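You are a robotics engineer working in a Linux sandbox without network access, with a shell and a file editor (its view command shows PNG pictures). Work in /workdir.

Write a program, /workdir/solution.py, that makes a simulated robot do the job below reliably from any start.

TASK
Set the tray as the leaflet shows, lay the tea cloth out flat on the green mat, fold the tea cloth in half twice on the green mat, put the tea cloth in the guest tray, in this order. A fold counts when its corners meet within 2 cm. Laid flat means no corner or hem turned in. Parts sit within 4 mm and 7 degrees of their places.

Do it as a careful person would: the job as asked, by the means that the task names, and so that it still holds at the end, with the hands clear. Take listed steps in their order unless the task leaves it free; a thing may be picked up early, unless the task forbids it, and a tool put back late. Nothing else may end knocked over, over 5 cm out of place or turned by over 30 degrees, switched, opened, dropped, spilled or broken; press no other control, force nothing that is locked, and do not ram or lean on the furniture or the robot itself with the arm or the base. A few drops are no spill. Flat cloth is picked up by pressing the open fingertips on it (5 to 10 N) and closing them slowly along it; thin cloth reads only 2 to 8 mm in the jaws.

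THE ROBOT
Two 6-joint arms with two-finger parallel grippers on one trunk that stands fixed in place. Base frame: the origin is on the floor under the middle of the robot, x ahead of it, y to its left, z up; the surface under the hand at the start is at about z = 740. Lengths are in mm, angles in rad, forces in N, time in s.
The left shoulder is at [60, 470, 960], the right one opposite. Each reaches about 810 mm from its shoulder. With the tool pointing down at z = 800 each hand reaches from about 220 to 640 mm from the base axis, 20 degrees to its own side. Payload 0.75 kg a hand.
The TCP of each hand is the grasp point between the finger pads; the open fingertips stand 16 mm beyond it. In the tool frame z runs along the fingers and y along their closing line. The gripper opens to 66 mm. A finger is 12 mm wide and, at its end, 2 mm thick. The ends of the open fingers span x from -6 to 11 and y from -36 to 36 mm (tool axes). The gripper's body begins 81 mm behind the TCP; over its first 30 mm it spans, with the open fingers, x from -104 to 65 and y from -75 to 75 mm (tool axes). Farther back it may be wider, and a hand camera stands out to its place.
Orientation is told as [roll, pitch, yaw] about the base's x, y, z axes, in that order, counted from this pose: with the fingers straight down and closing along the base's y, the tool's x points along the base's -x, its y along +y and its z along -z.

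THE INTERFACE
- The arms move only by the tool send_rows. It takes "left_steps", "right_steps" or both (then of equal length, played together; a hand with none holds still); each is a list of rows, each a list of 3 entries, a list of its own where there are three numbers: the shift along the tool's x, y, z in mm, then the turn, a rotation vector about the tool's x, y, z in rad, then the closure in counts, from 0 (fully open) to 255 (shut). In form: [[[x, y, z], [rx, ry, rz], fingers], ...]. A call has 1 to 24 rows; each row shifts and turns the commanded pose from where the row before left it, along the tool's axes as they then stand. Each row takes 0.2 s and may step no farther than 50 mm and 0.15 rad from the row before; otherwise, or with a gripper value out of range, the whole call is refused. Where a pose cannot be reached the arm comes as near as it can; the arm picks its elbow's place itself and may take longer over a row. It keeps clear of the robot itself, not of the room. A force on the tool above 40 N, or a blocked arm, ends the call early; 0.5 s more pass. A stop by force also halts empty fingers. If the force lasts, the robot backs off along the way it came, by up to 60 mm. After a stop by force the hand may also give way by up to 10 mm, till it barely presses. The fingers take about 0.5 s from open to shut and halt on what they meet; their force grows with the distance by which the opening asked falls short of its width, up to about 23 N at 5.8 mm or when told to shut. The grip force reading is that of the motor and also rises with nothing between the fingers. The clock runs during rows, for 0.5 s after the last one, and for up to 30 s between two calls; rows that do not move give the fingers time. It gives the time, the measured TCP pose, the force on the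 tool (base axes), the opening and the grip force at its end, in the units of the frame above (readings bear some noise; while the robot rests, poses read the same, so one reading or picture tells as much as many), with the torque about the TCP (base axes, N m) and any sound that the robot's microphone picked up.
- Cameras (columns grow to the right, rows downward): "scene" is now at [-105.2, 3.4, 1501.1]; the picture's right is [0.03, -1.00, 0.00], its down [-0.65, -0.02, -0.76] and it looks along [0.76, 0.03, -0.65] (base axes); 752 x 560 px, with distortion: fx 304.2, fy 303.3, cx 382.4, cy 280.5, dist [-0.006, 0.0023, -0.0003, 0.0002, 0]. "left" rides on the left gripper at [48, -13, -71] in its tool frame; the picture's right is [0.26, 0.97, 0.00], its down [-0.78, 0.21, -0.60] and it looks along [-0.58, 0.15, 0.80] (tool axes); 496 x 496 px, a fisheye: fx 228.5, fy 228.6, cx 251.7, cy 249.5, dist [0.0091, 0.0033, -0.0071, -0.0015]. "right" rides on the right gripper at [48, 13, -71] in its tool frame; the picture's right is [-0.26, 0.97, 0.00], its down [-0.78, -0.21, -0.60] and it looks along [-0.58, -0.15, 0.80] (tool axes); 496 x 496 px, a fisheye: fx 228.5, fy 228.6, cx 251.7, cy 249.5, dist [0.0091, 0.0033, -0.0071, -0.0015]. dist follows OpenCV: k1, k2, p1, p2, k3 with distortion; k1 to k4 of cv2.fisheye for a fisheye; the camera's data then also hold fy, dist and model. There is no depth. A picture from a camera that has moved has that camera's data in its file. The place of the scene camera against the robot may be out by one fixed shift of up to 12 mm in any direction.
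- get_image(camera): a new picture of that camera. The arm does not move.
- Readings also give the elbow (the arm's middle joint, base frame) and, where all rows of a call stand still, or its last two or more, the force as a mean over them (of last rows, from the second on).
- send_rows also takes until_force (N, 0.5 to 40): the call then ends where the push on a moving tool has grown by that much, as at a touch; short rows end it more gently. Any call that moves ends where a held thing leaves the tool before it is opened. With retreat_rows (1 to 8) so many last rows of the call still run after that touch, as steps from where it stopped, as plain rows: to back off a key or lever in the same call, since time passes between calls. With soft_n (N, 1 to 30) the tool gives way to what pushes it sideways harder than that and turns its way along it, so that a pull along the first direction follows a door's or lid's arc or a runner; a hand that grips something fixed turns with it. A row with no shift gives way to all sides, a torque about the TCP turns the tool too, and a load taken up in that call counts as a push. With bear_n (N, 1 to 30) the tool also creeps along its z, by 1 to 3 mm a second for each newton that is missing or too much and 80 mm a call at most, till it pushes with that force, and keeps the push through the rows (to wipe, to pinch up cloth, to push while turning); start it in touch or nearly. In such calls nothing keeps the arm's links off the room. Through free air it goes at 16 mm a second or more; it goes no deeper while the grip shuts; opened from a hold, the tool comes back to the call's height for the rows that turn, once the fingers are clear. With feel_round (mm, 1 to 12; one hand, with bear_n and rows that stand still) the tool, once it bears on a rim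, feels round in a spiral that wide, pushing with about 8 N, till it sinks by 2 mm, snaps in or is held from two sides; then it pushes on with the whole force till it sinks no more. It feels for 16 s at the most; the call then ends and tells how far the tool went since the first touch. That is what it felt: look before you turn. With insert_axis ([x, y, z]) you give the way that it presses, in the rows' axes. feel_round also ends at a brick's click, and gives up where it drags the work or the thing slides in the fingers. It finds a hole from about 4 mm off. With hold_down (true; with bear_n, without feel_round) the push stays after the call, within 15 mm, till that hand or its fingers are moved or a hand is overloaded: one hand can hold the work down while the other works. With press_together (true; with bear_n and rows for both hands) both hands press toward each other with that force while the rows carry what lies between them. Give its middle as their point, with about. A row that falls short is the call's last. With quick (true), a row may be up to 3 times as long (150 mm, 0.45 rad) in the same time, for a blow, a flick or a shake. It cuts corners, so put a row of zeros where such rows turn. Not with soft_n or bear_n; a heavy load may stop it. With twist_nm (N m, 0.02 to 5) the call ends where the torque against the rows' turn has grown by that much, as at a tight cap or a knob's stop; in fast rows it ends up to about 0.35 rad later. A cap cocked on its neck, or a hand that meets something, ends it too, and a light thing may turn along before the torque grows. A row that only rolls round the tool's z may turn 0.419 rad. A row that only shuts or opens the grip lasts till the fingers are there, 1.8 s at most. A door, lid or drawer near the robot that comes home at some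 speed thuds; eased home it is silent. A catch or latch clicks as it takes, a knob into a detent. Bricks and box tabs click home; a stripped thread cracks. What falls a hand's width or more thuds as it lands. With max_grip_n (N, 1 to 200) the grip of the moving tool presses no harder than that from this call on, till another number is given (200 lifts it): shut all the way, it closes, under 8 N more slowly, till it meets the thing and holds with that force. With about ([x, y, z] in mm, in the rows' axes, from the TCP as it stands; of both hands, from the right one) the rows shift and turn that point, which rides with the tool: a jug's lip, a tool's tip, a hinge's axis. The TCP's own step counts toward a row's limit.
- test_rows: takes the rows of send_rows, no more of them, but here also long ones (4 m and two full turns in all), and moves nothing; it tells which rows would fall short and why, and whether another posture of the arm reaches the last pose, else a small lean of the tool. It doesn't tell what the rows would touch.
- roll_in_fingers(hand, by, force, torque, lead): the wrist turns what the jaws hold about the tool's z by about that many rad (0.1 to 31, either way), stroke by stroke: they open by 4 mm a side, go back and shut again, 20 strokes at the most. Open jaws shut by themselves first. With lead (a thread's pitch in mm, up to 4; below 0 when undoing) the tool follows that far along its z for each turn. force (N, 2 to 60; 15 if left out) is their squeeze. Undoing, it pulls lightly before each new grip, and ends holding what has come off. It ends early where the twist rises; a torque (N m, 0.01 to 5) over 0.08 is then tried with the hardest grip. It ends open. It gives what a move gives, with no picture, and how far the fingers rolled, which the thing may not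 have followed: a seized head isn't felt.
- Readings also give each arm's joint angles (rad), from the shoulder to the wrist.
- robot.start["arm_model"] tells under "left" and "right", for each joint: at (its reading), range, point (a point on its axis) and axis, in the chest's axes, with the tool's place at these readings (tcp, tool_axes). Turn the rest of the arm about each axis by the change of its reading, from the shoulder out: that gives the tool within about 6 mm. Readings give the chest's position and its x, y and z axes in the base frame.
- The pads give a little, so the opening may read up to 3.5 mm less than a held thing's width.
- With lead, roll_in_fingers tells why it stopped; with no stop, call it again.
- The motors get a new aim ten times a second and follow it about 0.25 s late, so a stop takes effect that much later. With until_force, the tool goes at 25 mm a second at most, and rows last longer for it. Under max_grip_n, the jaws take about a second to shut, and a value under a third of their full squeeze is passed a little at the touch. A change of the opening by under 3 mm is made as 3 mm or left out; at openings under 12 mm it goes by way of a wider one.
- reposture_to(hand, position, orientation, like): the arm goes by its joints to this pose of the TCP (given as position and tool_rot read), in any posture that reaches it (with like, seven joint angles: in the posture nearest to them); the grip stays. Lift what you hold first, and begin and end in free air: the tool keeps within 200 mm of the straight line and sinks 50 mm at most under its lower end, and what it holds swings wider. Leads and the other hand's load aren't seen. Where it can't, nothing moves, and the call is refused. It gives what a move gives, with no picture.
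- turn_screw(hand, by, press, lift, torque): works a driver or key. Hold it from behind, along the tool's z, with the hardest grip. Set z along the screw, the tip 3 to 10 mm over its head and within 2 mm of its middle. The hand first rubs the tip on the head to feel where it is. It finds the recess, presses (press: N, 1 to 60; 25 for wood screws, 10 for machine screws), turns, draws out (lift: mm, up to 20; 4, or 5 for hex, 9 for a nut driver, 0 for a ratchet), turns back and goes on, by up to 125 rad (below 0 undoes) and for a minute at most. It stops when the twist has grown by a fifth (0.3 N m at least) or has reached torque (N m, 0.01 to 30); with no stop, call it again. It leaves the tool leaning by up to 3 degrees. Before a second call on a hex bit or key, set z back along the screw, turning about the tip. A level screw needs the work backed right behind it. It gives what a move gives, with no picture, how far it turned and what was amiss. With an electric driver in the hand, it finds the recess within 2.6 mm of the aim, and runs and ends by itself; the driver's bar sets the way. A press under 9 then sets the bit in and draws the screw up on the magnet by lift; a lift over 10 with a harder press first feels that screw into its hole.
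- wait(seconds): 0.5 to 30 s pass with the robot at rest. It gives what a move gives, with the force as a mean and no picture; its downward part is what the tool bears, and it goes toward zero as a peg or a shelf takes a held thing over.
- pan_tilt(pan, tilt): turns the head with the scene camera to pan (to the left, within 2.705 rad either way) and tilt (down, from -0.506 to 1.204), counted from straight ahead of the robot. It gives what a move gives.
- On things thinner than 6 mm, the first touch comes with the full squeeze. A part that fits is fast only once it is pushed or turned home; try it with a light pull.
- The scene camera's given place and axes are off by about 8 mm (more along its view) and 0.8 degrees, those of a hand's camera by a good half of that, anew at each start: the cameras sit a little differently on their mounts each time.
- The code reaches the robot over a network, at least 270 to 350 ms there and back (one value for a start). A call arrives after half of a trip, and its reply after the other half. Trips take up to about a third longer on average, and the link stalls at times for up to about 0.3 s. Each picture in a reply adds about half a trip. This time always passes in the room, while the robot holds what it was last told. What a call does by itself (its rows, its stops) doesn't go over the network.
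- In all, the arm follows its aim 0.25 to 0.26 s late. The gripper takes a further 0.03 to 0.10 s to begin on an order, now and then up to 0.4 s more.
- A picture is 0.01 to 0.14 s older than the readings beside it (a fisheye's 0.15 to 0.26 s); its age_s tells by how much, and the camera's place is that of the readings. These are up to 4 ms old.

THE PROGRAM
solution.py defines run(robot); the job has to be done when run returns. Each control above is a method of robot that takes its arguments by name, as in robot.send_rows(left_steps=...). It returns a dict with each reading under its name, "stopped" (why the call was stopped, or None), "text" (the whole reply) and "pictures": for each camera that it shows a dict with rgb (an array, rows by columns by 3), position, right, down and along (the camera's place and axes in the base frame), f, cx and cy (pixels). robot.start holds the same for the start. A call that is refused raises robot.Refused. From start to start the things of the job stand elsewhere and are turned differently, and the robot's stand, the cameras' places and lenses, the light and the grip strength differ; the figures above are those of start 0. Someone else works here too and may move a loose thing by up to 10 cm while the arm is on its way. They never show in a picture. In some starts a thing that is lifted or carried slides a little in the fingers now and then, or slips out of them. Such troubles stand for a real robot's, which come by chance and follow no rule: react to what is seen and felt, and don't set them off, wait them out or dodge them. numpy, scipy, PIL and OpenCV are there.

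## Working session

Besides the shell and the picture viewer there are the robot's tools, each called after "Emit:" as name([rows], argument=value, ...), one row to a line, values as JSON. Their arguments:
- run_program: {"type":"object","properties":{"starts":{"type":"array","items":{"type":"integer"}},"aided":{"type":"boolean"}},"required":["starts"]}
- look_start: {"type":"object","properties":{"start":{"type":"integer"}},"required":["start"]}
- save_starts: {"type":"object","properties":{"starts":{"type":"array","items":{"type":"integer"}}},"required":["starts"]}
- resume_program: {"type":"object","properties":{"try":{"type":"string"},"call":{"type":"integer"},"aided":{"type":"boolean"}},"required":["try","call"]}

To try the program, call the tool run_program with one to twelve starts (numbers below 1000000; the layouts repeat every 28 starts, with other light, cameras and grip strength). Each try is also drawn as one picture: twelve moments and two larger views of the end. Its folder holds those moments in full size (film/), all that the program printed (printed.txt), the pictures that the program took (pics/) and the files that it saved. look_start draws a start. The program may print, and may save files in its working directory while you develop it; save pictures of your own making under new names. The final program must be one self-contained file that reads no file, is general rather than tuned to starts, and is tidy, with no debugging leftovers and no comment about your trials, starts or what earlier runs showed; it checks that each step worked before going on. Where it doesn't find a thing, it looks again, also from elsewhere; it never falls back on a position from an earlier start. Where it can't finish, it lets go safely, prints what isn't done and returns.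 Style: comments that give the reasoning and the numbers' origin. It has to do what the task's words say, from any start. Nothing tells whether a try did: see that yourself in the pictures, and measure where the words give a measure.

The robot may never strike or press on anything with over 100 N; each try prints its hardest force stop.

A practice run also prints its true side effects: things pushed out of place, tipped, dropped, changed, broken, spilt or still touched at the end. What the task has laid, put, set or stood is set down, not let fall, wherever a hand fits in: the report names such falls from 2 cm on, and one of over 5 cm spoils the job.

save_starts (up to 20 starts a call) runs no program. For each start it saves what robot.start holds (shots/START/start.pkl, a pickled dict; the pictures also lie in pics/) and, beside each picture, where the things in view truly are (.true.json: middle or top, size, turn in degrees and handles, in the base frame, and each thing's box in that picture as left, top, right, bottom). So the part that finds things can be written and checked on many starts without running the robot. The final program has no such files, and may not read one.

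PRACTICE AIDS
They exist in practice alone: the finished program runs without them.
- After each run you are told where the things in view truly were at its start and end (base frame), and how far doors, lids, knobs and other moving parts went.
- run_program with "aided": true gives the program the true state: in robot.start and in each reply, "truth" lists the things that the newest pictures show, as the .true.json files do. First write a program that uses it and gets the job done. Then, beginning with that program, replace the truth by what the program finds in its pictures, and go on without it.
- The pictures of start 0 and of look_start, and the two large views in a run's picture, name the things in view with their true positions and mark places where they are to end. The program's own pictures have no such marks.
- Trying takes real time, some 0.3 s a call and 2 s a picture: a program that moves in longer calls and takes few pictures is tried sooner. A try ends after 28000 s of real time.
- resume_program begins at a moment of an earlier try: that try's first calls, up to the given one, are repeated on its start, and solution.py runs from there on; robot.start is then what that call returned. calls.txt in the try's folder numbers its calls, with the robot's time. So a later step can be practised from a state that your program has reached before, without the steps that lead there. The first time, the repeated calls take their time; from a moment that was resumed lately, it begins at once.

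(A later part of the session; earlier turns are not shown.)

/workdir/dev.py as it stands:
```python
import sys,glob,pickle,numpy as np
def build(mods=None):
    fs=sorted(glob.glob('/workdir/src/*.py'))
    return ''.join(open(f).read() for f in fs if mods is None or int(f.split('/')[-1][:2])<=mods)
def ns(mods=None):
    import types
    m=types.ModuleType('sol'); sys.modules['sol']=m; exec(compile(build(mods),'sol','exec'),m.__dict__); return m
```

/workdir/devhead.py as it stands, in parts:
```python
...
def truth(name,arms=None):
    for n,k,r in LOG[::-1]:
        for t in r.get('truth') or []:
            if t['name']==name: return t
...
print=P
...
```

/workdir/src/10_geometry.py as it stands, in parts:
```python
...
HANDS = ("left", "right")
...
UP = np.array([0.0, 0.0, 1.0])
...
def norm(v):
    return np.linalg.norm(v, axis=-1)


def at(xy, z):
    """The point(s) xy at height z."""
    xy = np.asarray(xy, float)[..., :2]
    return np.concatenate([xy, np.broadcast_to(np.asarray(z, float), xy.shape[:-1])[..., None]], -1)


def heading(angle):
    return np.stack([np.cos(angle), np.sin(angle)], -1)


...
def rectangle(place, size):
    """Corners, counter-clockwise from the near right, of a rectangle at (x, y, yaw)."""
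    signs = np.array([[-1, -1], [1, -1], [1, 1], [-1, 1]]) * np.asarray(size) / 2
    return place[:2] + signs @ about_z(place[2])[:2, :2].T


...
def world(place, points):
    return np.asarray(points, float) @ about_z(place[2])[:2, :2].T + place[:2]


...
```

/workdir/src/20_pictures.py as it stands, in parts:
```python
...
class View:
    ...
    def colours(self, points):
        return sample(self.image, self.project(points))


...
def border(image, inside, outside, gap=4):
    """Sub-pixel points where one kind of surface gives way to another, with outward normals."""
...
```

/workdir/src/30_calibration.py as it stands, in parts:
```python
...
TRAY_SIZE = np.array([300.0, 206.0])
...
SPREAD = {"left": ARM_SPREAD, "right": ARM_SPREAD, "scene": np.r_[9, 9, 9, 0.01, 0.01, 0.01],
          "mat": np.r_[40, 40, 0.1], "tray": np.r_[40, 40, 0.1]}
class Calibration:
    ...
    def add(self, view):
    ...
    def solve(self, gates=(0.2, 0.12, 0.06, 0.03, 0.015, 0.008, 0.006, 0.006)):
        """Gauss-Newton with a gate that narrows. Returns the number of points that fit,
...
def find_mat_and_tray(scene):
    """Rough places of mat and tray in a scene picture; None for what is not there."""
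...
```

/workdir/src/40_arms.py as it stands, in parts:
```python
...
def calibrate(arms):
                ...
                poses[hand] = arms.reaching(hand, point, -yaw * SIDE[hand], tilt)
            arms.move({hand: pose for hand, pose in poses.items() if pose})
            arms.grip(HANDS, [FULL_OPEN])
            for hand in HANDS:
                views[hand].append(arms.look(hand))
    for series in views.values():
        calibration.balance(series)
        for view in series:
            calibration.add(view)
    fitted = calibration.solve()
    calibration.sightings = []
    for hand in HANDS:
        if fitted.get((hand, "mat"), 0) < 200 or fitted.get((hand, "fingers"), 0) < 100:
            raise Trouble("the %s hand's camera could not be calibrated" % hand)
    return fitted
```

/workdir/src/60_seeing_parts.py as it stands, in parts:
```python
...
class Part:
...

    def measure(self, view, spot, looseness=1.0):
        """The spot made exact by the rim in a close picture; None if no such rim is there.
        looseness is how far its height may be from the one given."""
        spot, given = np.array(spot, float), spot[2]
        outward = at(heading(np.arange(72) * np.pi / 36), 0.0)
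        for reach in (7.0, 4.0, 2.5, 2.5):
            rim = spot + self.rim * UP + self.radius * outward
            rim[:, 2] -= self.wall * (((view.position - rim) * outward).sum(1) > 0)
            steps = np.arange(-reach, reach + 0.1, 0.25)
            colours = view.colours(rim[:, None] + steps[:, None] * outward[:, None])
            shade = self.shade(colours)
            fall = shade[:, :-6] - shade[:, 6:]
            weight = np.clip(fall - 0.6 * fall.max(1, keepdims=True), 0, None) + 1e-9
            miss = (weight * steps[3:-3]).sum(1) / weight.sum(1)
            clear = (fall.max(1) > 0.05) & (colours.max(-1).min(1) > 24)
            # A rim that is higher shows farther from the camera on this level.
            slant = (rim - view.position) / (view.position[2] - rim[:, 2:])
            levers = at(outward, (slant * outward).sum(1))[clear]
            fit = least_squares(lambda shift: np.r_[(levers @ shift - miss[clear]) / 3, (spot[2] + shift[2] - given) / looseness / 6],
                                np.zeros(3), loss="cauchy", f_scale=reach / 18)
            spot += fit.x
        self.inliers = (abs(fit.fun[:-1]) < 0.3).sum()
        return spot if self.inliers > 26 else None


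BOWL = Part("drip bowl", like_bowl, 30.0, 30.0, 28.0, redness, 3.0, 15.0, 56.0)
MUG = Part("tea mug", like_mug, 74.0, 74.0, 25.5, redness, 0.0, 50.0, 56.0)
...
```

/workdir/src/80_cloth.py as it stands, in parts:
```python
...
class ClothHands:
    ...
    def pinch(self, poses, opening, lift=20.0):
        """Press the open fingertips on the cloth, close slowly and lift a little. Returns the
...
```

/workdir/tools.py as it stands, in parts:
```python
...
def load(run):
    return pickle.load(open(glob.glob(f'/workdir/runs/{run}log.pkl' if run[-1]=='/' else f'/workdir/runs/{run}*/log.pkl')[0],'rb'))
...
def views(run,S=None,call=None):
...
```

View /workdir/v/b.png

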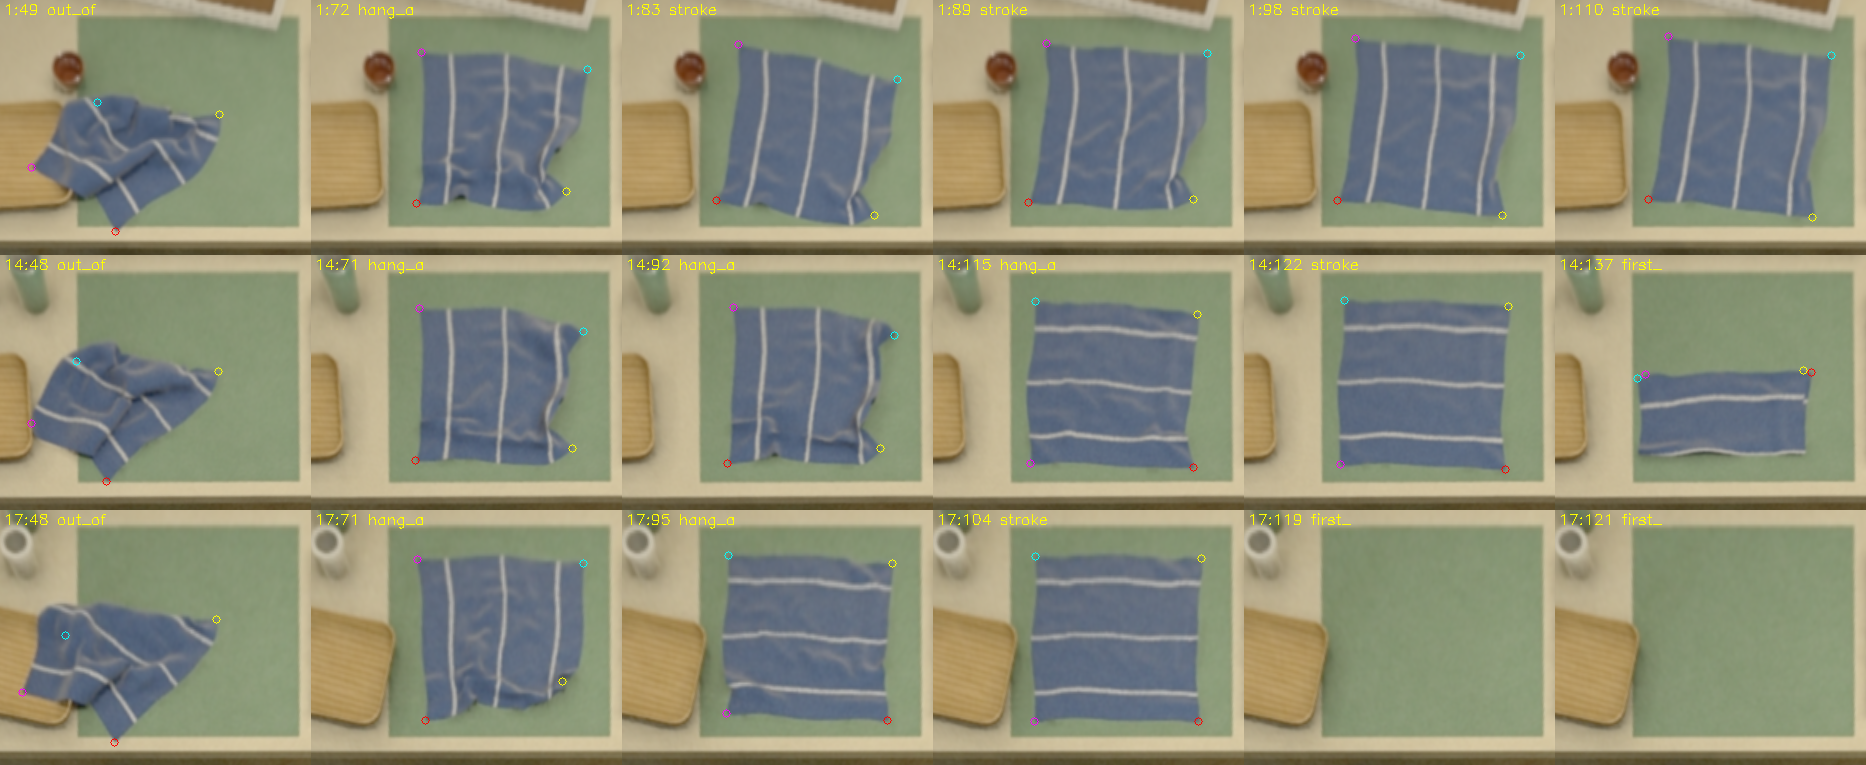

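```bash
cd /workdir
cat src/20_pictures.py src/30_calibration.py
```

```text
# ---------------------------------------------------------------- pictures

def sample(image, pixels):
    """Image values at any array of (column, row) positions; zero outside."""
    pixels = np.asarray(pixels, np.float32)
    flat = pixels.reshape(-1, 2)
    padded = np.concatenate([flat, np.zeros((-len(flat) % 500 or 500, 2), np.float32)]).reshape(-1, 500, 2)
    values = cv2.remap(image, padded[..., 0], padded[..., 1], cv2.INTER_LINEAR)
    return values.reshape(-1, *image.shape[2:])[:len(flat)].reshape(*pixels.shape[:-1], *image.shape[2:])


class View:
    """A picture with its lens. position and axes begin as the robot gives them and
    are then replaced by the calibrated ones."""

    def __init__(self, name, shot):
        self.name = name
        self.image = cv2.GaussianBlur(np.asarray(shot["rgb"], np.float32), (0, 0), 0.7)
        self.position = self.given_position = np.array(shot["position"], float)
        axes = np.stack([shot["right"], shot["down"], shot["along"]], 1)
        self.axes = self.given_axes = turn(turn_of(axes))
        self.centre = np.array([shot["cx"], shot["cy"]])
        self.focal = np.array([shot["f"], shot.get("fy", shot["f"])])
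        self.fisheye = shot.get("model") == "fisheye"
        self.k = np.array(shot.get("dist", np.zeros(5)), float)
        if name in HANDS:
            shift, mount = MOUNT[name]
            tool = self.axes @ mount.T
            self.joints = inverse(name, self.position - tool @ shift, tool)

    def _stretch(self, t):
        """Radial factor of the lens at angle (fisheye) or tangent t."""
        k, t2 = self.k, t * t
        if self.fisheye:
            return 1 + t2 * (k[0] + t2 * (k[1] + t2 * (k[2] + t2 * k[3])))
        return 1 + t2 * (k[0] + t2 * (k[1] + t2 * k[4]))

    def project(self, points):
        p = (np.asarray(points, float) - self.position) @ self.axes
        r = norm(p[..., :2]) + 1e-9
        t = np.minimum(np.arctan2(r, p[..., 2]), 1.4)
        t = t if self.fisheye else np.minimum(np.tan(t), 2.5)
        return self.centre + self.focal * p[..., :2] * (t * self._stretch(t) / r)[..., None]

    def rays(self, pixels):
        """Unit rays through pixels, in the camera's axes."""
        p = (np.asarray(pixels, float) - self.centre) / self.focal
        r = norm(p) + 1e-9
        t = r
        for _ in range(5):
            t = r / self._stretch(t)
        t = t if self.fisheye else np.arctan(t)
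        return at(p * (np.sin(t) / r)[..., None], np.cos(t))

    def on_plane(self, pixels, z):
        rays = self.rays(pixels) @ self.axes.T
        return self.position + rays * ((z - self.position[2]) / np.minimum(rays[..., 2], -1e-3))[..., None]

    def colours(self, points):
        return sample(self.image, self.project(points))


class Plan:
    """A view redrawn from straight above on the level plane z; rows run along x."""

    def __init__(self, view, centre, size, z, scale):
        self.scale = scale
        self.origin = np.asarray(centre, float)[:2] - np.asarray(size) / 2
        rows, columns = (np.broadcast_to(size, 2) / scale).astype(int)
        self.grid = self.origin + scale * np.moveaxis(np.mgrid[:rows, :columns], 0, -1)
        self.image = view.colours(at(self.grid, z))

    def blobs(self, mask, least_area):
        """Outlines (mm) of the mask's patches of at least that many mm2, largest first."""
        found = cv2.findContours(mask.astype(np.uint8), cv2.RETR_EXTERNAL, cv2.CHAIN_APPROX_NONE)[0]
        found = [c for c in found if cv2.contourArea(c) * self.scale ** 2 >= least_area]
        found.sort(key=cv2.contourArea, reverse=True)
        return [self.origin + self.scale * c[:, 0, ::-1] for c in found]


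def area(outline):
    return cv2.contourArea(np.asarray(outline, np.float32))


def opened(mask, size):
    kernel = cv2.getStructuringElement(cv2.MORPH_ELLIPSE, (size, size))
    return cv2.morphologyEx(mask.astype(np.uint8), cv2.MORPH_OPEN, kernel) > 0


def closed(mask, size):
    kernel = cv2.getStructuringElement(cv2.MORPH_ELLIPSE, (size, size))
    return cv2.morphologyEx(mask.astype(np.uint8), cv2.MORPH_CLOSE, kernel) > 0


# Surfaces are told apart by a = log(G/R) and b = log(B/G), which shadows and exposure
# leave alone. Their usual (a, b): mat (0.17, -0.40), table (-0.11, -0.30), wood (-0.40,
# -0.70), cloth (0.15, 0.30). The limits lie between these and allow for colour casts.

MAT_COLOUR = np.array([89.0, 106.0, 70.0])      # each camera's gains make the mat look so


def chroma(image):
    logs = np.log(image + 3.0)
    return logs[..., 1] - logs[..., 0], logs[..., 2] - logs[..., 1]


def is_mat(image):
    a, b = chroma(image)
    return (a > 0.06) & (a < 0.3) & (b < -0.22) & (image[..., 1] > 30)


def is_table(image):
    a, b = chroma(image)
    return (a < -0.02) & (a > -0.21) & (b < -0.15) & (b > -0.46) & (image[..., 0] > 70)


def is_wood(image):
    a, b = chroma(image)
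    return (a < -0.24) & (b < -0.42) & (image[..., 0] > 45)


def is_blue(image):
    return (chroma(image)[1] > 0.06) & (image[..., 2] > image[..., 0] + 7)


def is_pale(image, limit=-0.25):
    """Less yellow than table, mat and wood: paper, china, the cloth's stripes and sheen."""
    return (chroma(image)[1] > limit) & (image.max(-1) > 45)


def is_bamboo(image):
    a, b = chroma(image)
    return (a < -0.1) & (a > -0.6) & (b < -0.52) & (image[..., 0] > 45)


def is_finger(image):
    return image.max(-1) < 42


def is_lit(image):
    return image.max(-1) > 60


def border(image, inside, outside, gap=4):
    """Sub-pixel points where one kind of surface gives way to another, with outward normals."""
    found = cv2.findContours(opened(inside(image), 3).astype(np.uint8), cv2.RETR_LIST, cv2.CHAIN_APPROX_NONE)[0]
    found = [c[:, 0].astype(float) for c in found if len(c) > 60]
    if not found:
        return np.zeros((0, 2)), np.zeros((0, 2))
    points = np.concatenate([c[::2] for c in found])
    along = np.concatenate([(np.roll(c, -4, 0) - np.roll(c, 4, 0))[::2] for c in found])
    normals = unit(along[:, ::-1] * [-1, 1])
    steps = np.arange(-gap, gap + 1.01, 0.5)
    cuts = sample(image, points[:, None] + steps[:, None] * normals[:, None])
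    clean = inside(cuts[:, :2]).all(1) & outside(cuts[:, -2:]).all(1)
    points, normals, cuts = points[clean], normals[clean], cuts[clean]
    change = cuts[:, -1] - cuts[:, 0]
    share = np.einsum("nsk,nk->ns", cuts - cuts[:, :1], change) / (change ** 2).sum(1)[:, None]
    offsets = steps[-1] - 0.5 * (np.clip(share, 0, 1).sum(1) - 0.5)
    return points + offsets[:, None] * normals, normals


# ------------------------------------------------------------- calibration
# The readings are off by degrees, but in a steady way: each joint has an offset, each
# arm's foot and each camera a small shift. These are fitted at the start, together with
# the places of mat and tray, so that the edges of mat, tray and fingertips fall where
# the pictures show them. All later work is done in the frame that results.

MAT_SIZE = np.array([380.0, 400.0])
TRAY_SIZE = np.array([300.0, 206.0])
TRAY_TOP = TABLE + 16.0
TRAY_FLOOR = TABLE + 6.0
COMPARTMENT = np.array([-47.0, 0.0])    # the middle of the cloth's place, in the tray's axes
COMPARTMENT_SIZE = 190.0
# A fingertip's outline in the tool frame, with y counted outward from its pad: the
# tip's two corners, a point up its back and one up its pad. Triangulated from hand
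# pictures at several openings; the finger on the camera's side comes first.
FINGERTIP = np.array([
    [[8.43, 0.48, 17.97], [-1.24, 0.02, 16.33], [13.38, 12.06, -7.6], [-12.37, 3.21, -11.6]],
    [[8.45, 0.11, 16.77], [-1.44, -0.07, 16.35], [12.49, 14.37, -7.6], [-11.76, 2.85, -11.6]]])
TIP = np.array([3.5, 0.0, 16.5])    # the middle between the fingertips

# What is fitted, and how far (mm, rad) it is expected to lie from the given value.
ARM_SPREAD = np.r_[0.02, 0.02, 0.02, 0.05, 0.05, 0.06,     # joint offsets
                   5, 5, 4, 0.005, 0.005,                  # the foot's shift and lean
                   4, 4, 4, 0.005, 0.005, 0.005]           # the camera on its mount
SPREAD = {"left": ARM_SPREAD, "right": ARM_SPREAD, "scene": np.r_[9, 9, 9, 0.01, 0.01, 0.01],
          "mat": np.r_[40, 40, 0.1], "tray": np.r_[40, 40, 0.1]}


class Calibration:
    def __init__(self, mat, tray):
        self.guess = {name: np.zeros(len(spread)) for name, spread in SPREAD.items()}
        self.guess.update(mat=np.array(mat, float), tray=np.array(tray, float))
        self.value = {name: guess.copy() for name, guess in self.guess.items()}
        self.sightings = []
        self.gain = {}

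    def tool(self, hand, q):
        """True TCP and tool axes at read joint angles."""
        x = self.value[hand]
        position, axes = forward(hand, q + x[:6])[:2]
        lean = turn([x[9], x[10], 0])
        return SHOULDER[hand] + x[6:9] + lean @ (position - SHOULDER[hand]), lean @ axes

    def joints(self, hand, position, axes):
        """The joint readings at which the tool truly has this pose; None if out of reach."""
        x = self.value[hand]
        back = turn([x[9], x[10], 0]).T
        q = inverse(hand, SHOULDER[hand] + back @ (position - SHOULDER[hand] - x[6:9]), back @ axes)
        if q is None or (q - x[:6] < JOINT_LOW).any() or (q - x[:6] > JOINT_HIGH).any():
            return None
        return q - x[:6]

    def mount(self, hand):
        x = self.value[hand]
        return MOUNT[hand][0] + x[11:14], turn(x[14:17]) @ MOUNT[hand][1]

    def place(self, view):
        """Give a view its true position and axes."""
        if view.name in HANDS:
            view.tcp, view.tool = self.tool(view.name, view.joints)
            shift, axes = self.mount(view.name)
            view.position, view.axes = view.tcp + view.tool @ shift, view.tool @ axes
        else:
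            x = self.value["scene"]
            view.position, view.axes = view.given_position + x[:3], turn(x[3:]) @ view.given_axes
        return view

    def _edges(self, kind, view):
        """The model's edges as (from, to), each with its surface on the left as seen."""
        if kind == "fingers":
            lines = []
            for s in (1.0, -1.0):
                near, far, back, pad = (FINGERTIP[int(s == SIDE[view.name])] + [0, view.opening / 2, 0]) * [1, s, 1]
                lines += [np.array(line)[::int(s)] for line in ((back, near), (near, far), (far, pad))]
            return view.tcp + np.array(lines) @ view.tool.T
        corners = rectangle(self.value[kind], MAT_SIZE if kind == "mat" else TRAY_SIZE)
        lines = at(np.stack([corners, np.roll(corners, -1, 0)], 1), TABLE)
        if kind == "mat":
            return lines[[0, 2, 3]]     # the leaflet may stand on the far edge
        facing = np.cross(lines[:, 1] - lines[:, 0], view.position - lines[:, 0])[:, 2] < 0
        lines[~facing, :, 2] = TRAY_TOP
        return lines

    def balance(self, views):
        """Take one camera's colour cast and exposure from the middle of the mat."""
        points = at(world(self.value["mat"], np.mgrid[-130:130:10, -130:130:10].reshape(2, -1).T), TABLE)
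        colours = np.concatenate([view.colours(points) for view in views])
        green = (colours[:, 1] > 50) & (colours[:, 1] > colours[:, 0]) & (colours[:, 1] > colours[:, 2])
        if green.sum() > 100:
            gain = self.gain[views[0].name] = np.float32(MAT_COLOUR / np.median(colours[green], 0))
            for view in views:
                view.image *= gain

    def add(self, view):
        kinds = [("mat", is_mat, is_table, 4), ("tray", is_wood, is_table, 4)]
        if view.name in HANDS:
            kinds.append(("fingers", is_finger, is_lit, 3))
        for kind, inside, outside, gap in kinds:
            pixels, normals = border(view.image, inside, outside, gap)
            rays = view.rays(pixels)
            self.sightings.append((view, kind, rays, unit(view.rays(pixels + normals) - rays)))

    def _match(self, sighting, gate):
        """The border points within gate (rad) of a model edge that runs their way, and which."""
        view, kind, rays, normals = sighting
        lines = self._edges(kind, self.place(view)) - view.position
        planes = unit(np.cross(lines[:, 0], lines[:, 1]))
        seen = rays @ view.axes.T
        across = np.cross(planes[None], seen[:, None])
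        span = lines[:, 1] - lines[:, 0]
        share = -(across * lines[:, 0]).sum(-1) / ((across * span).sum(-1) + 1e-12)
        ahead = ((lines[:, 0] + share[..., None] * span) * seen[:, None]).sum(-1) > 0
        margin = 0.12 if kind == "fingers" else 0.04
        fits = ahead & (abs(share - 0.5) < 0.5 - margin) & (normals @ view.axes.T @ planes.T > 0.85)
        miss = np.where(fits, abs(seen @ planes.T), np.inf)
        good = miss.min(1) < gate
        return view, kind, rays[good], miss.argmin(1)[good]

    def _misses(self, match):
        view, kind, rays, which = match
        lines = self._edges(kind, self.place(view)) - view.position
        return (rays @ view.axes.T * unit(np.cross(lines[:, 0], lines[:, 1]))[which]).sum(1)

    def solve(self, gates=(0.2, 0.12, 0.06, 0.03, 0.015, 0.008, 0.006, 0.006)):
        """Gauss-Newton with a gate that narrows. Returns the number of points that fit,
        by camera and kind."""
        first = dict(zip(SPREAD, np.cumsum([0] + [len(s) for s in SPREAD.values()])))
        spread = np.concatenate(list(SPREAD.values()))
        for gate in gates:
            # Other wood lies near the tray, so it is matched only once the mat has been.
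            matches = [self._match(s, gate) for s in self.sightings if s[1] != "tray" or gate < 0.1]
            matches = [m for m in matches if len(m[3]) > 5]
            for _ in range(2):
                normal = np.eye(len(spread))
                slope = np.concatenate([self.value[n] - self.guess[n] for n in SPREAD]) / spread
                for match in matches:
                    miss = self._misses(match)
                    jacobian = np.zeros((len(miss), len(spread)))
                    for name in (match[0].name, match[1]):
                        for i, step in enumerate(SPREAD.get(name, ())):
                            self.value[name][i] += 1e-3 * step
                            jacobian[:, first[name] + i] = (self._misses(match) - miss) / 1e-3
                            self.value[name][i] -= 1e-3 * step
                    # Points along one edge share their errors: an edge counts as 10 points at most.
                    counts = np.bincount(match[3])[match[3]]
                    weight = np.minimum(1, 10 / counts) / ((gate / 3) ** 2 + miss ** 2)
                    normal += jacobian.T @ (weight[:, None] * jacobian)
                    slope += jacobian.T @ (weight * miss)
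                change = -np.linalg.solve(normal, slope) * spread
                for name in SPREAD:
                    self.value[name] += change[first[name]:first[name] + len(SPREAD[name])]
        fitted = {}
        for view, kind, rays, _ in matches:
            fitted[view.name, kind] = fitted.get((view.name, kind), 0) + len(rays)
        return fitted


def box_of(outline):
    """Place (x, y, yaw within 45 degrees) and size of the smallest rectangle round an outline."""
    centre, size, angle = cv2.minAreaRect(np.asarray(outline, np.float32))
    yaw = wrap(np.radians(angle), np.pi / 2)
    swapped = abs(wrap(np.radians(angle) - yaw, np.pi)) > 1
    return np.r_[centre, yaw], np.array(size[::-1] if swapped else size)


def find_mat_and_tray(scene):
    """Rough places of mat and tray in a scene picture; None for what is not there."""
    plan = Plan(scene, (500, 0), (700, 1500), TABLE, 3.0)
    mat = tray = None
    for outline in plan.blobs(opened(is_mat(plan.image), 5), 0.5 * MAT_SIZE.prod())[:1]:
        mat, size = box_of(outline)
        mat[:2] = world(mat, (MAT_SIZE - size) / 2)     # measured from the near right corner
    least = 0.25
    for outline in plan.blobs(opened(is_wood(plan.image), 5), 0.6 * TRAY_SIZE.prod()):
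        place, size = box_of(outline)
        if size[1] > size[0]:
            place[2], size = wrap(place[2] + np.pi / 2, np.pi), size[::-1]
        misfit = abs(np.log(size / TRAY_SIZE)).max()
        if misfit < least:
            tray, least = place, misfit
    return mat, tray
```

```bash
cd /workdir && python3 - <<'EOF'
import re
p='src/60_seeing_parts.py'; s=open(p).read()
a=s.index('    def measure(self'); b=s.index('BOWL = Part')
s=s[:a]+'''    def measure(self, view, spot, loose=False):
        """The spot made exact by the rim in a close picture, and how far the part leans; None if no
        such rim is there. Unless loose, the part is taken to stand upright at the height given."""
        outward = heading(np.arange(72) * np.pi / 36)

        def falls(rim, steps):
            """How much the shade falls outward at so many mm from the rim; nil where a finger hides it."""
            rim = rim - self.wall * UP * (((view.position - rim)[..., :2] * outward).sum(-1, keepdims=True) > 0)
            outer, inner = (view.colours(rim + at((steps + s) * outward, 0.0)) for s in (1.0, -1.0))
            return (self.shade(inner) - self.shade(outer)) * (outer.max(-1) > 30)

        ring = spot + at(self.radius * outward, self.rim)
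        shifts = at(np.mgrid[-15:16:1.5, -15:16:1.5].reshape(2, -1).T, 0.0)
        # x, y, z and the two slopes of the rim, and how far each may be from what was given.
        fit = np.r_[shifts[np.clip(falls(ring + shifts[:, None], 0.0), -0.1, 0.2).sum(1).argmax()], 0, 0]
        spread = np.array([50, 50, 6, 0.2, 0.2] if loose else [50, 50, 1, 0.02, 0.02])
        for reach in (3.5, 3.0, 2.0, 2.0):
            rim = ring + fit[:3] + self.radius * (outward @ fit[3:])[:, None] * UP
            steps = np.arange(-reach, reach + 0.1, 0.25)
            fall = falls(rim, steps[:, None, None])
            weight = np.clip(fall - 0.6 * fall.max(0), 0, None) + 1e-9
            miss = steps @ weight / weight.sum(0)
            # A rim that is higher shows farther from the camera on this level.
            slant = ((rim - view.position)[:, :2] * outward).sum(1) / (view.position[2] - rim[:, 2])
            levers = np.c_[outward, slant, self.radius * slant[:, None] * outward] * spread
            change = np.zeros(5)
            for _ in range(6):
                left = miss - levers @ change
                # Neighbouring points share their errors, so each counts for little.
                weight = (fall.max(0) > 0.06) / (1 + (left / 0.5) ** 2) / 3
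                change = np.linalg.solve(levers.T * weight @ levers + np.eye(5), levers.T * weight @ miss - fit / spread)
            fit += change * spread
        self.inliers = ((abs(left) < 0.7) & (weight > 0)).sum()
        return (spot + fit[:3] - at(-self.rim * fit[3:], 0.0), norm(fit[3:])) if self.inliers > 30 else None


'''+s[b:]
s=s.replace('like_bowl, 30.0, 30.0, 28.0, redness, 3.0','like_bowl, 30.0, 30.0, 25.0, darkness, 0.0')
open(p,'w').write(s)
EOF
cat > t16.py <<'EOF'
"t16.py run starts: measure offline on logged pictures"
import sys; from tools import *
import dev
S=dev.ns(); exec(sys.argv[3] if len(sys.argv)>3 else ''); np.set_printoptions(precision=1,suppress=True,linewidth=200)
byname={p.name:p for p in S.PARTS}
import os
for s in sys.argv[2].split(','):
    run=f'{sys.argv[1]}_start{s}/'; V,c,_=views(run,S); L=load(run); m=[w.truth['green mat']['top'] for w in V.values() if 'green mat' in w.truth][0]; n=0
    for i,v in V.items():
        if 'guess' not in L[i][1]: continue
        part=byname[L[i][1]['survey']]; t=v.truth[part.name]; C=np.array(t['centre'],float); C[:2]=S.world(c.value['mat'],C[:2]-m[:2]); C[2]-=part.height/2
        n+=1
        if n>9: break
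        o=[]
        for loose in (False,True):
            r=part.measure(v,C+[6,-5,3*loose],loose); o+=['None' if r is None else '%s %.0f'%(r[0]-C,np.degrees(r[1])),part.inliers]
        print(s,i,part.name[-6:],C,t['tilt'],*o,sep=' | ')
EOF
timeout 300 python3 t16.py 084 28,31,38,39,51 2>&1
```

```text
28 | 33 | p bowl | [534.8 493.6 740. ] | 0 | [-1.5 -1.8 -0.1] 0 | 55 | [-0.8 -3.2 -0.5] 4 | 63
28 | 57 | p bowl | [396.7 -34.6 740. ] | 0 | [-0.2 -0.  -0.5] 0 | 71 | [-0.6 -0.4 -0.6] 2 | 72
28 | 72 | p bowl | [ 556.4 -253.6  781. ] | 2 | [-0.7 -0.1  0.8] 1 | 58 | [-2.1  0.9  1.6] 4 | 54
28 | 82 | p bowl | [ 552.4 -252.5  746. ] | 0 | [-0.   0.5 -0.4] 0 | 71 | [-0.4  0.3 -0.5] 1 | 71
28 | 87 | p bowl | [ 552.4 -252.5  746. ] | 0 | [-0.5  0.4 -0.4] 0 | 69 | [-1.4 -0.3  0. ] 3 | 70
28 | 90 | p bowl | [ 552.4 -252.5  746. ] | 0 | [-0.2  0.6 -0.4] 0 | 72 | [-0.3  0.6 -0.7] 1 | 72
28 | 104 | p bowl | [ 552.4 -252.5  746. ] | 0 | [-0.6  0.4 -0.3] 0 | 72 | [-0.5 -0.  -0.6] 1 | 72
28 | 107 | p bowl | [ 552.4 -252.5  746. ] | 0 | [-0.2  0.2 -0.6] 0 | 71 | [-0.3  0.4 -1.3] 1 | 71
28 | 122 | p bowl | [ 551.4 -252.5  775. ] | 0 | [-0.   0.4  0. ] 0 | 59 | [-0.2  1.4 -0.1] 2 | 53
31 | 33 | p bowl | [550.2 392.5 740. ] | 0 | [ 0.6 -0.7 -0. ] 0 | 60 | [ 2.6 -0.8 -1.5] 3 | 62
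38 | 33 | p bowl | [437.6 512.3 740. ] | 0 | [ 1.1 -1.4  0. ] 0 | 33 | [-2.2 -1.3 -1.2] 6 | 43
38 | 36 | p bowl | [437.6 512.3 740. ] | 0 | [-1.8 -1.3 -0.3] 0 | 55 | [-2.  -1.7 -0.3] 2 | 56
39 | 33 | p bowl | [726.6 339.1 740. ] | 0 | [-3.2  1.9 -0.7] 1 | 46 | [-3.9  0.9 -1. ] 3 | 58
39 | 46 | p bowl | [726.6 339.1 740. ] | 0 | [-3.5  1.8 -0.8] 1 | 47 | [-6.2  1.7  0.4] 5 | 58
39 | 66 | p bowl | [395.7 -34.2 740. ] | 0 | [ 0.4 -0.4 -0.4] 0 | 69 | [-0.6 -1.   0.2] 3 | 69
39 | 79 | p bowl | [ 564.1 -354.1  771. ] | 1 | [0.4 0.3 0.3] 0 | 48 | [2.7 1.5 0.8] 5 | 57
39 | 90 | p bowl | [ 558.1 -355.1  749. ] | 9 | [-0.7  1.5  0.2] 0 | 65 | [ 1.6 -0.2 -0.9] 6 | 70
39 | 95 | p bowl | [ 558.1 -355.1  749. ] | 9 | [-0.8  1.6  0.3] 0 | 60 | [ 1.1 -0.3 -0.7] 6 | 72
39 | 109 | p bowl | [ 557. -356.  773.] | 9 | [-0.4  0.8  0.4] 1 | 40 | [ 5.1 -0.1  0.3] 11 | 63
39 | 120 | p bowl | [ 559.  -356.1  749. ] | 10 | [-1.1  1.7 -0. ] 0 | 57 | [ 1.1 -1.4 -1.4] 8 | 71
39 | 125 | p bowl | [ 559.  -356.1  749. ] | 10 | [-1.3  1.6  0. ] 0 | 56 | [ 0.7 -1.2 -1.3] 7 | 71
51 | 34 | p bowl | [554.6  91.2 740. ] | 0 | [-0.9  1.2  0. ] 0 | 61 | [-5.9  3.1  3.8] 5 | 65
51 | 37 | p bowl | [554.6  91.2 740. ] | 0 | [-0.8  1.1 -0. ] 0 | 60 | [-5.3  3.   3. ] 4 | 62
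51 | 59 | p bowl | [435.7 -91.9 740. ] | 0 | [ 0.2 -0.4 -0.5] 0 | 72 | [-0.7 -0.7 -0.4] 2 | 72
51 | 74 | p bowl | [ 514.  -446.8  767. ] | 1 | [ 1.3 -1.1  0.8] 1 | 35 | [2.2 0.  2. ] 4 | 53
51 | 85 | p bowl | [ 511.  -452.8  746. ] | 0 | [ 0.3 -0.5 -0.1] 0 | 71 | [-0.  -0.6 -0. ] 1 | 71
51 | 90 | p bowl | [ 511.  -452.8  746. ] | 0 | [ 0.4 -0.7 -0.4] 0 | 70 | [ 0.5 -1.5 -1.1] 1 | 70
51 | 93 | p bowl | [ 511.  -452.8  746. ] | 0 | [ 0.3 -0.8 -0.1] 0 | 70 | [ 0.2 -1.7 -0.6] 2 | 70
51 | 107 | p bowl | [ 511.  -452.8  746. ] | 0 | [ 0.6 -0.3 -0.3] 0 | 72 | [ 0.5 -0.7 -0.6] 1 | 72
51 | 110 | p bowl | [ 511.  -452.8  746. ] | 0 | [ 0.4 -0.5 -0.2] 0 | 72 | [ 0.4 -0.8 -0.5] 0 | 72
```

```bash
cd /workdir && python3 - <<'EOF'
def sub(p,*pairs):
    s=open(p).read()
    for a,b in pairs:
        assert s.count(a)==1,(p,a,s.count(a)); s=s.replace(a,b)
    open(p,'w').write(s)
sub('src/60_seeing_parts.py',
 ('def measure(self, view, spot, loose=False):','def measure(self, view, spot, rise=1.0, lean=0.02):'),
 ('Unless loose, the part is taken to stand upright at the height given.','rise and lean say how far it may be from standing upright at the height given.'),
 ('np.array([50, 50, 6, 0.2, 0.2] if loose else [50, 50, 1, 0.02, 0.02])','np.array([50, 50, rise, lean, lean])'),
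 ('spot + fit[:3] - at(-self.rim * fit[3:], 0.0)','spot + fit[:3]'))
sub('src/30_calibration.py',
 ('''    def add(self, view):
        kinds = [("mat", is_mat, is_table, 4), ("tray", is_wood, is_table, 4)]
        if view.name in HANDS:
            kinds.append(("fingers", is_finger, is_lit, 3))
        for kind, inside, outside, gap in kinds:
            pixels, normals = border(view.image, inside, outside, gap)
''','''    def add(self, view, kinds):
        for kind in kinds:
            pixels, normals = border(view.image, *BORDERS[kind])
'''),
 ('''def solve(self, gates=(0.2, 0.12, 0.06, 0.03, 0.015, 0.008, 0.006, 0.006)):
        """Gauss-Newton with a gate that narrows. Returns the number of points that fit,
        by camera and kind."""
        first = dict(zip(SPREAD, np.cumsum([0] + [len(s) for s in SPREAD.values()])))
        spread = np.concatenate(list(SPREAD.values()))
''','''def solve(self, spreads=SPREAD, gates=(0.2, 0.12, 0.06, 0.03, 0.015, 0.008, 0.006, 0.006)):
        """Gauss-Newton with a gate that narrows. Uses up the sightings, and returns the number
        of points that fit, by camera and kind."""
        first = dict(zip(spreads, np.cumsum([0] + [len(s) for s in spreads.values()])))
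        spread = np.concatenate(list(spreads.values()))
'''),
 ('self.guess[n] for n in SPREAD]','self.guess[n] for n in spreads]'),
 ('enumerate(SPREAD.get(name, ()))','enumerate(spreads.get(name, ()))'),
 ('''for name in SPREAD:
                    self.value[name] += change[first[name]:first[name] + len(SPREAD[name])]
        fitted = {}
''','''for name in spreads:
                    self.value[name] += change[first[name]:first[name] + len(spreads[name])]
        fitted, self.sightings = {}, []
'''),
 ('''        return fitted


def box_of''','''        return fitted

    def follow_tray(self, view):
        """Fit the tray's place anew from one picture: it is loose, and its recesses leave little play."""
        tray = self.value["tray"]
        if view.name == "scene":
            rough = find_mat_and_tray(view)[1]
            if rough is None or norm(rectangle(rough, TRAY_SIZE) - rectangle(tray, TRAY_SIZE)).max() < 20:
                return
            tray[:] = rough
        self.guess["tray"] = tray.copy()
        self.add(view, ["tray"])
        self.solve({"tray": np.r_[8, 8, 0.02]}, (0.06, 0.03, 0.015, 0.008))


def box_of'''),
 ('''

class Calibration:''','''# The surfaces that meet at each kind of edge, and over how many pixels.
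BORDERS = {"mat": (is_mat, is_table, 4), "tray": (is_wood, is_table, 4), "fingers": (is_finger, is_lit, 3)}


class Calibration:'''))
sub('src/40_arms.py',('calibration.add(view)','calibration.add(view, ["mat", "tray"] + ["fingers"] * (view.name in HANDS))'),('    calibration.sightings = []\n',''))
EOF
cat > t17.py <<'EOF'
"t17.py run starts: tray refit and in-hand measure offline"
import sys; from tools import *
import dev
S=dev.ns(); np.set_printoptions(precision=1,suppress=True,linewidth=200)
byname={p.name:p for p in S.PARTS}
for s in sys.argv[2].split(','):
    run=f'{sys.argv[1]}_start{s}/'; V,c,_=views(run,S); L=load(run); m=[w.truth['green mat']['top'] for w in V.values() if 'green mat' in w.truth][0]; n=0; t0=c.value['tray'].copy()
    for i,v in V.items():
        if v.name=='scene' and i>29 and n==0:
            r=S.find_mat_and_tray(v)[1]; print('scene',i,S.norm(S.rectangle(r,S.TRAY_SIZE)-S.rectangle(t0,S.TRAY_SIZE)).max())
        if 'guess' not in L[i][1] or v.name!='right': continue
        part=byname[L[i][1]['survey']]; t=v.truth[part.name]; C=np.array(t['centre'],float); C[:2]=S.world(c.value['mat'],C[:2]-m[:2]); C[2]-=part.height/2
        if C[1]>-200: continue
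        n+=1
        if n>12: break
        c.value['tray'][:]=t0+[2,-2,0]; c.follow_tray(v); T=v.truth.get('tray'); 
        true=S.world(c.value['mat'],np.array(T['top'][:2])+[147,48.5]-m[:2]) if T else 0
        r=part.measure(v,C+[6,-5,3],6.,0.02)
        print(s,i,'w',v.opening,'recess',S.world(c.value['tray'],[100,48.5])-true,'was',S.world(t0,[100,48.5])-true,t['tilt'],r and r[0]-C)
EOF
timeout 300 python3 t17.py 084 28,39,51 2>&1
```

```text
scene 30 12.275310954301148
scene 54 12.275310954301148
28 72 w 51.5 recess [-0.3 -0.4] was [0.5 0.1] 2 [-1.7 -1.4  3.4]
28 82 w 65.9 recess [ 0.2 -0.2] was [0.5 0.1] 0 [ 0.   0.7 -0.8]
28 87 w 65.9 recess [-0.4 -0.2] was [0.5 0.1] 0 [-0.1  0.7 -1.1]
28 90 w 65.9 recess [ 0.1 -0.1] was [0.5 0.1] 0 [-0.1  0.9 -0.9]
28 104 w 65.9 recess [-0.5 -0.2] was [0.5 0.1] 0 [-0.3  0.6 -1. ]
28 107 w 65.9 recess [ 0.  -0.6] was [0.5 0.1] 0 [-0.   0.7 -1.5]
28 122 w 53.8 recess [0.5 0.3] was [0.5 0.1] 0 [-0.   0.3  0.1]
28 129 w 65.9 recess [0.6 0.5] was [0.5 0.1] 19 [-2.6 -0.7 -0.8]
28 134 w 65.9 recess [0.3 0.2] was [0.5 0.1] 19 [-3.8 -1.5  2.2]
28 150 w 52.3 recess [ 1.  -1.3] was [-2.5 -0.9] 11 [-1.6 -2.2  4. ]
28 160 w 65.9 recess [ 0.4 -0.4] was [-2.5 -0.9] 0 [ 0.4  0.6 -0.9]
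28 165 w 65.9 recess [ 0.  -0.3] was [-2.5 -0.9] 0 [ 0.3  0.5 -0.9]
scene 30 12.812941420076942
scene 43 12.812941420076942
scene 63 12.812941420076942
39 79 w 54.0 recess [ 1.5 -0.1] was [ 0.3 -0.1] 1 [-0.5  0.9  3.4]
39 90 w 65.9 recess [0.3 0.1] was [ 0.3 -0.1] 9 [-1.1  1.7  1. ]
39 95 w 65.9 recess [-0.2  0.1] was [ 0.3 -0.1] 9 [-1.6  1.8  1.5]
39 109 w 52.4 recess [0.5 0.5] was [0.3 0.9] 9 [-0.8  1.7  3.4]
39 120 w 65.9 recess [ 0.6 -0.1] was [0.3 0.9] 10 [-1.3  1.8  0.4]
39 125 w 65.9 recess [0.5 0. ] was [0.3 0.9] 10 [-1.7  1.7  1. ]
39 140 w 52.1 recess [ 2.2 -1.3] was [1.3 2.9] 10 [-0.7  1.4  2. ]
39 151 w 65.9 recess [ 0.8 -1. ] was [1.3 2.9] 0 [ 0.3 -0.2 -0.1]
39 156 w 65.9 recess [ 0.2 -1.1] was [1.3 2.9] 0 [-0.1 -0.1 -0.4]
39 171 w 54.1 recess [ 2.3 -2.2] was [1.3 2.9] 0 [-0.9  0.9  2.9]
39 178 w 65.9 recess [ 1.1 -1.7] was [1.3 2.9] 20 None
39 183 w 65.9 recess [ 0.5 -2.1] was [1.3 2.9] 20 None
scene 31 14.132494951887924
scene 56 14.132494951887924
51 74 w 54.0 recess [1.1 0.3] was [ 0.8 -0.2] 1 [0.3 0.3 3.3]
51 85 w 65.6 recess [0.6 0. ] was [ 0.8 -0.2] 0 [ 0.3 -0.6 -0.1]
51 90 w 65.6 recess [0.6 0. ] was [ 0.8 -0.2] 0 [ 0.6 -0.9 -0.9]
51 93 w 65.6 recess [0.7 0. ] was [ 0.8 -0.2] 0 [ 0.4 -0.7 -0.2]
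51 107 w 65.6 recess [1.  0.4] was [ 0.8 -0.2] 0 [ 0.8 -0.5 -0.6]
51 110 w 65.6 recess [0.7 0.2] was [ 0.8 -0.2] 0 [ 0.5 -0.6 -0.4]
51 120 w 65.6 recess [1.  0.1] was [ 0.8 -0.2] 0 [ 0.9 -0.8 -0.7]
51 123 w 65.6 recess [ 1.2 -0.1] was [ 0.8 -0.2] 0 [ 0.8 -0.9 -0.2]
51 135 w 65.6 recess [0.2 0.3] was [-0.2 -0.2] 0 [ 0.1 -0.6 -0.7]
51 138 w 65.6 recess [0.3 0.2] was [-0.2 -0.2] 0 [ 0.1 -0.5 -0.1]
51 141 w 65.6 recess [0.4 0.1] was [-0.2 -0.2] 0 [ 0.1 -0.4  0.5]
51 152 w 65.6 recess [0.4 0.2] was [-0.2 -0.2] 0 [ 0.2 -0.8 -0.3]
```

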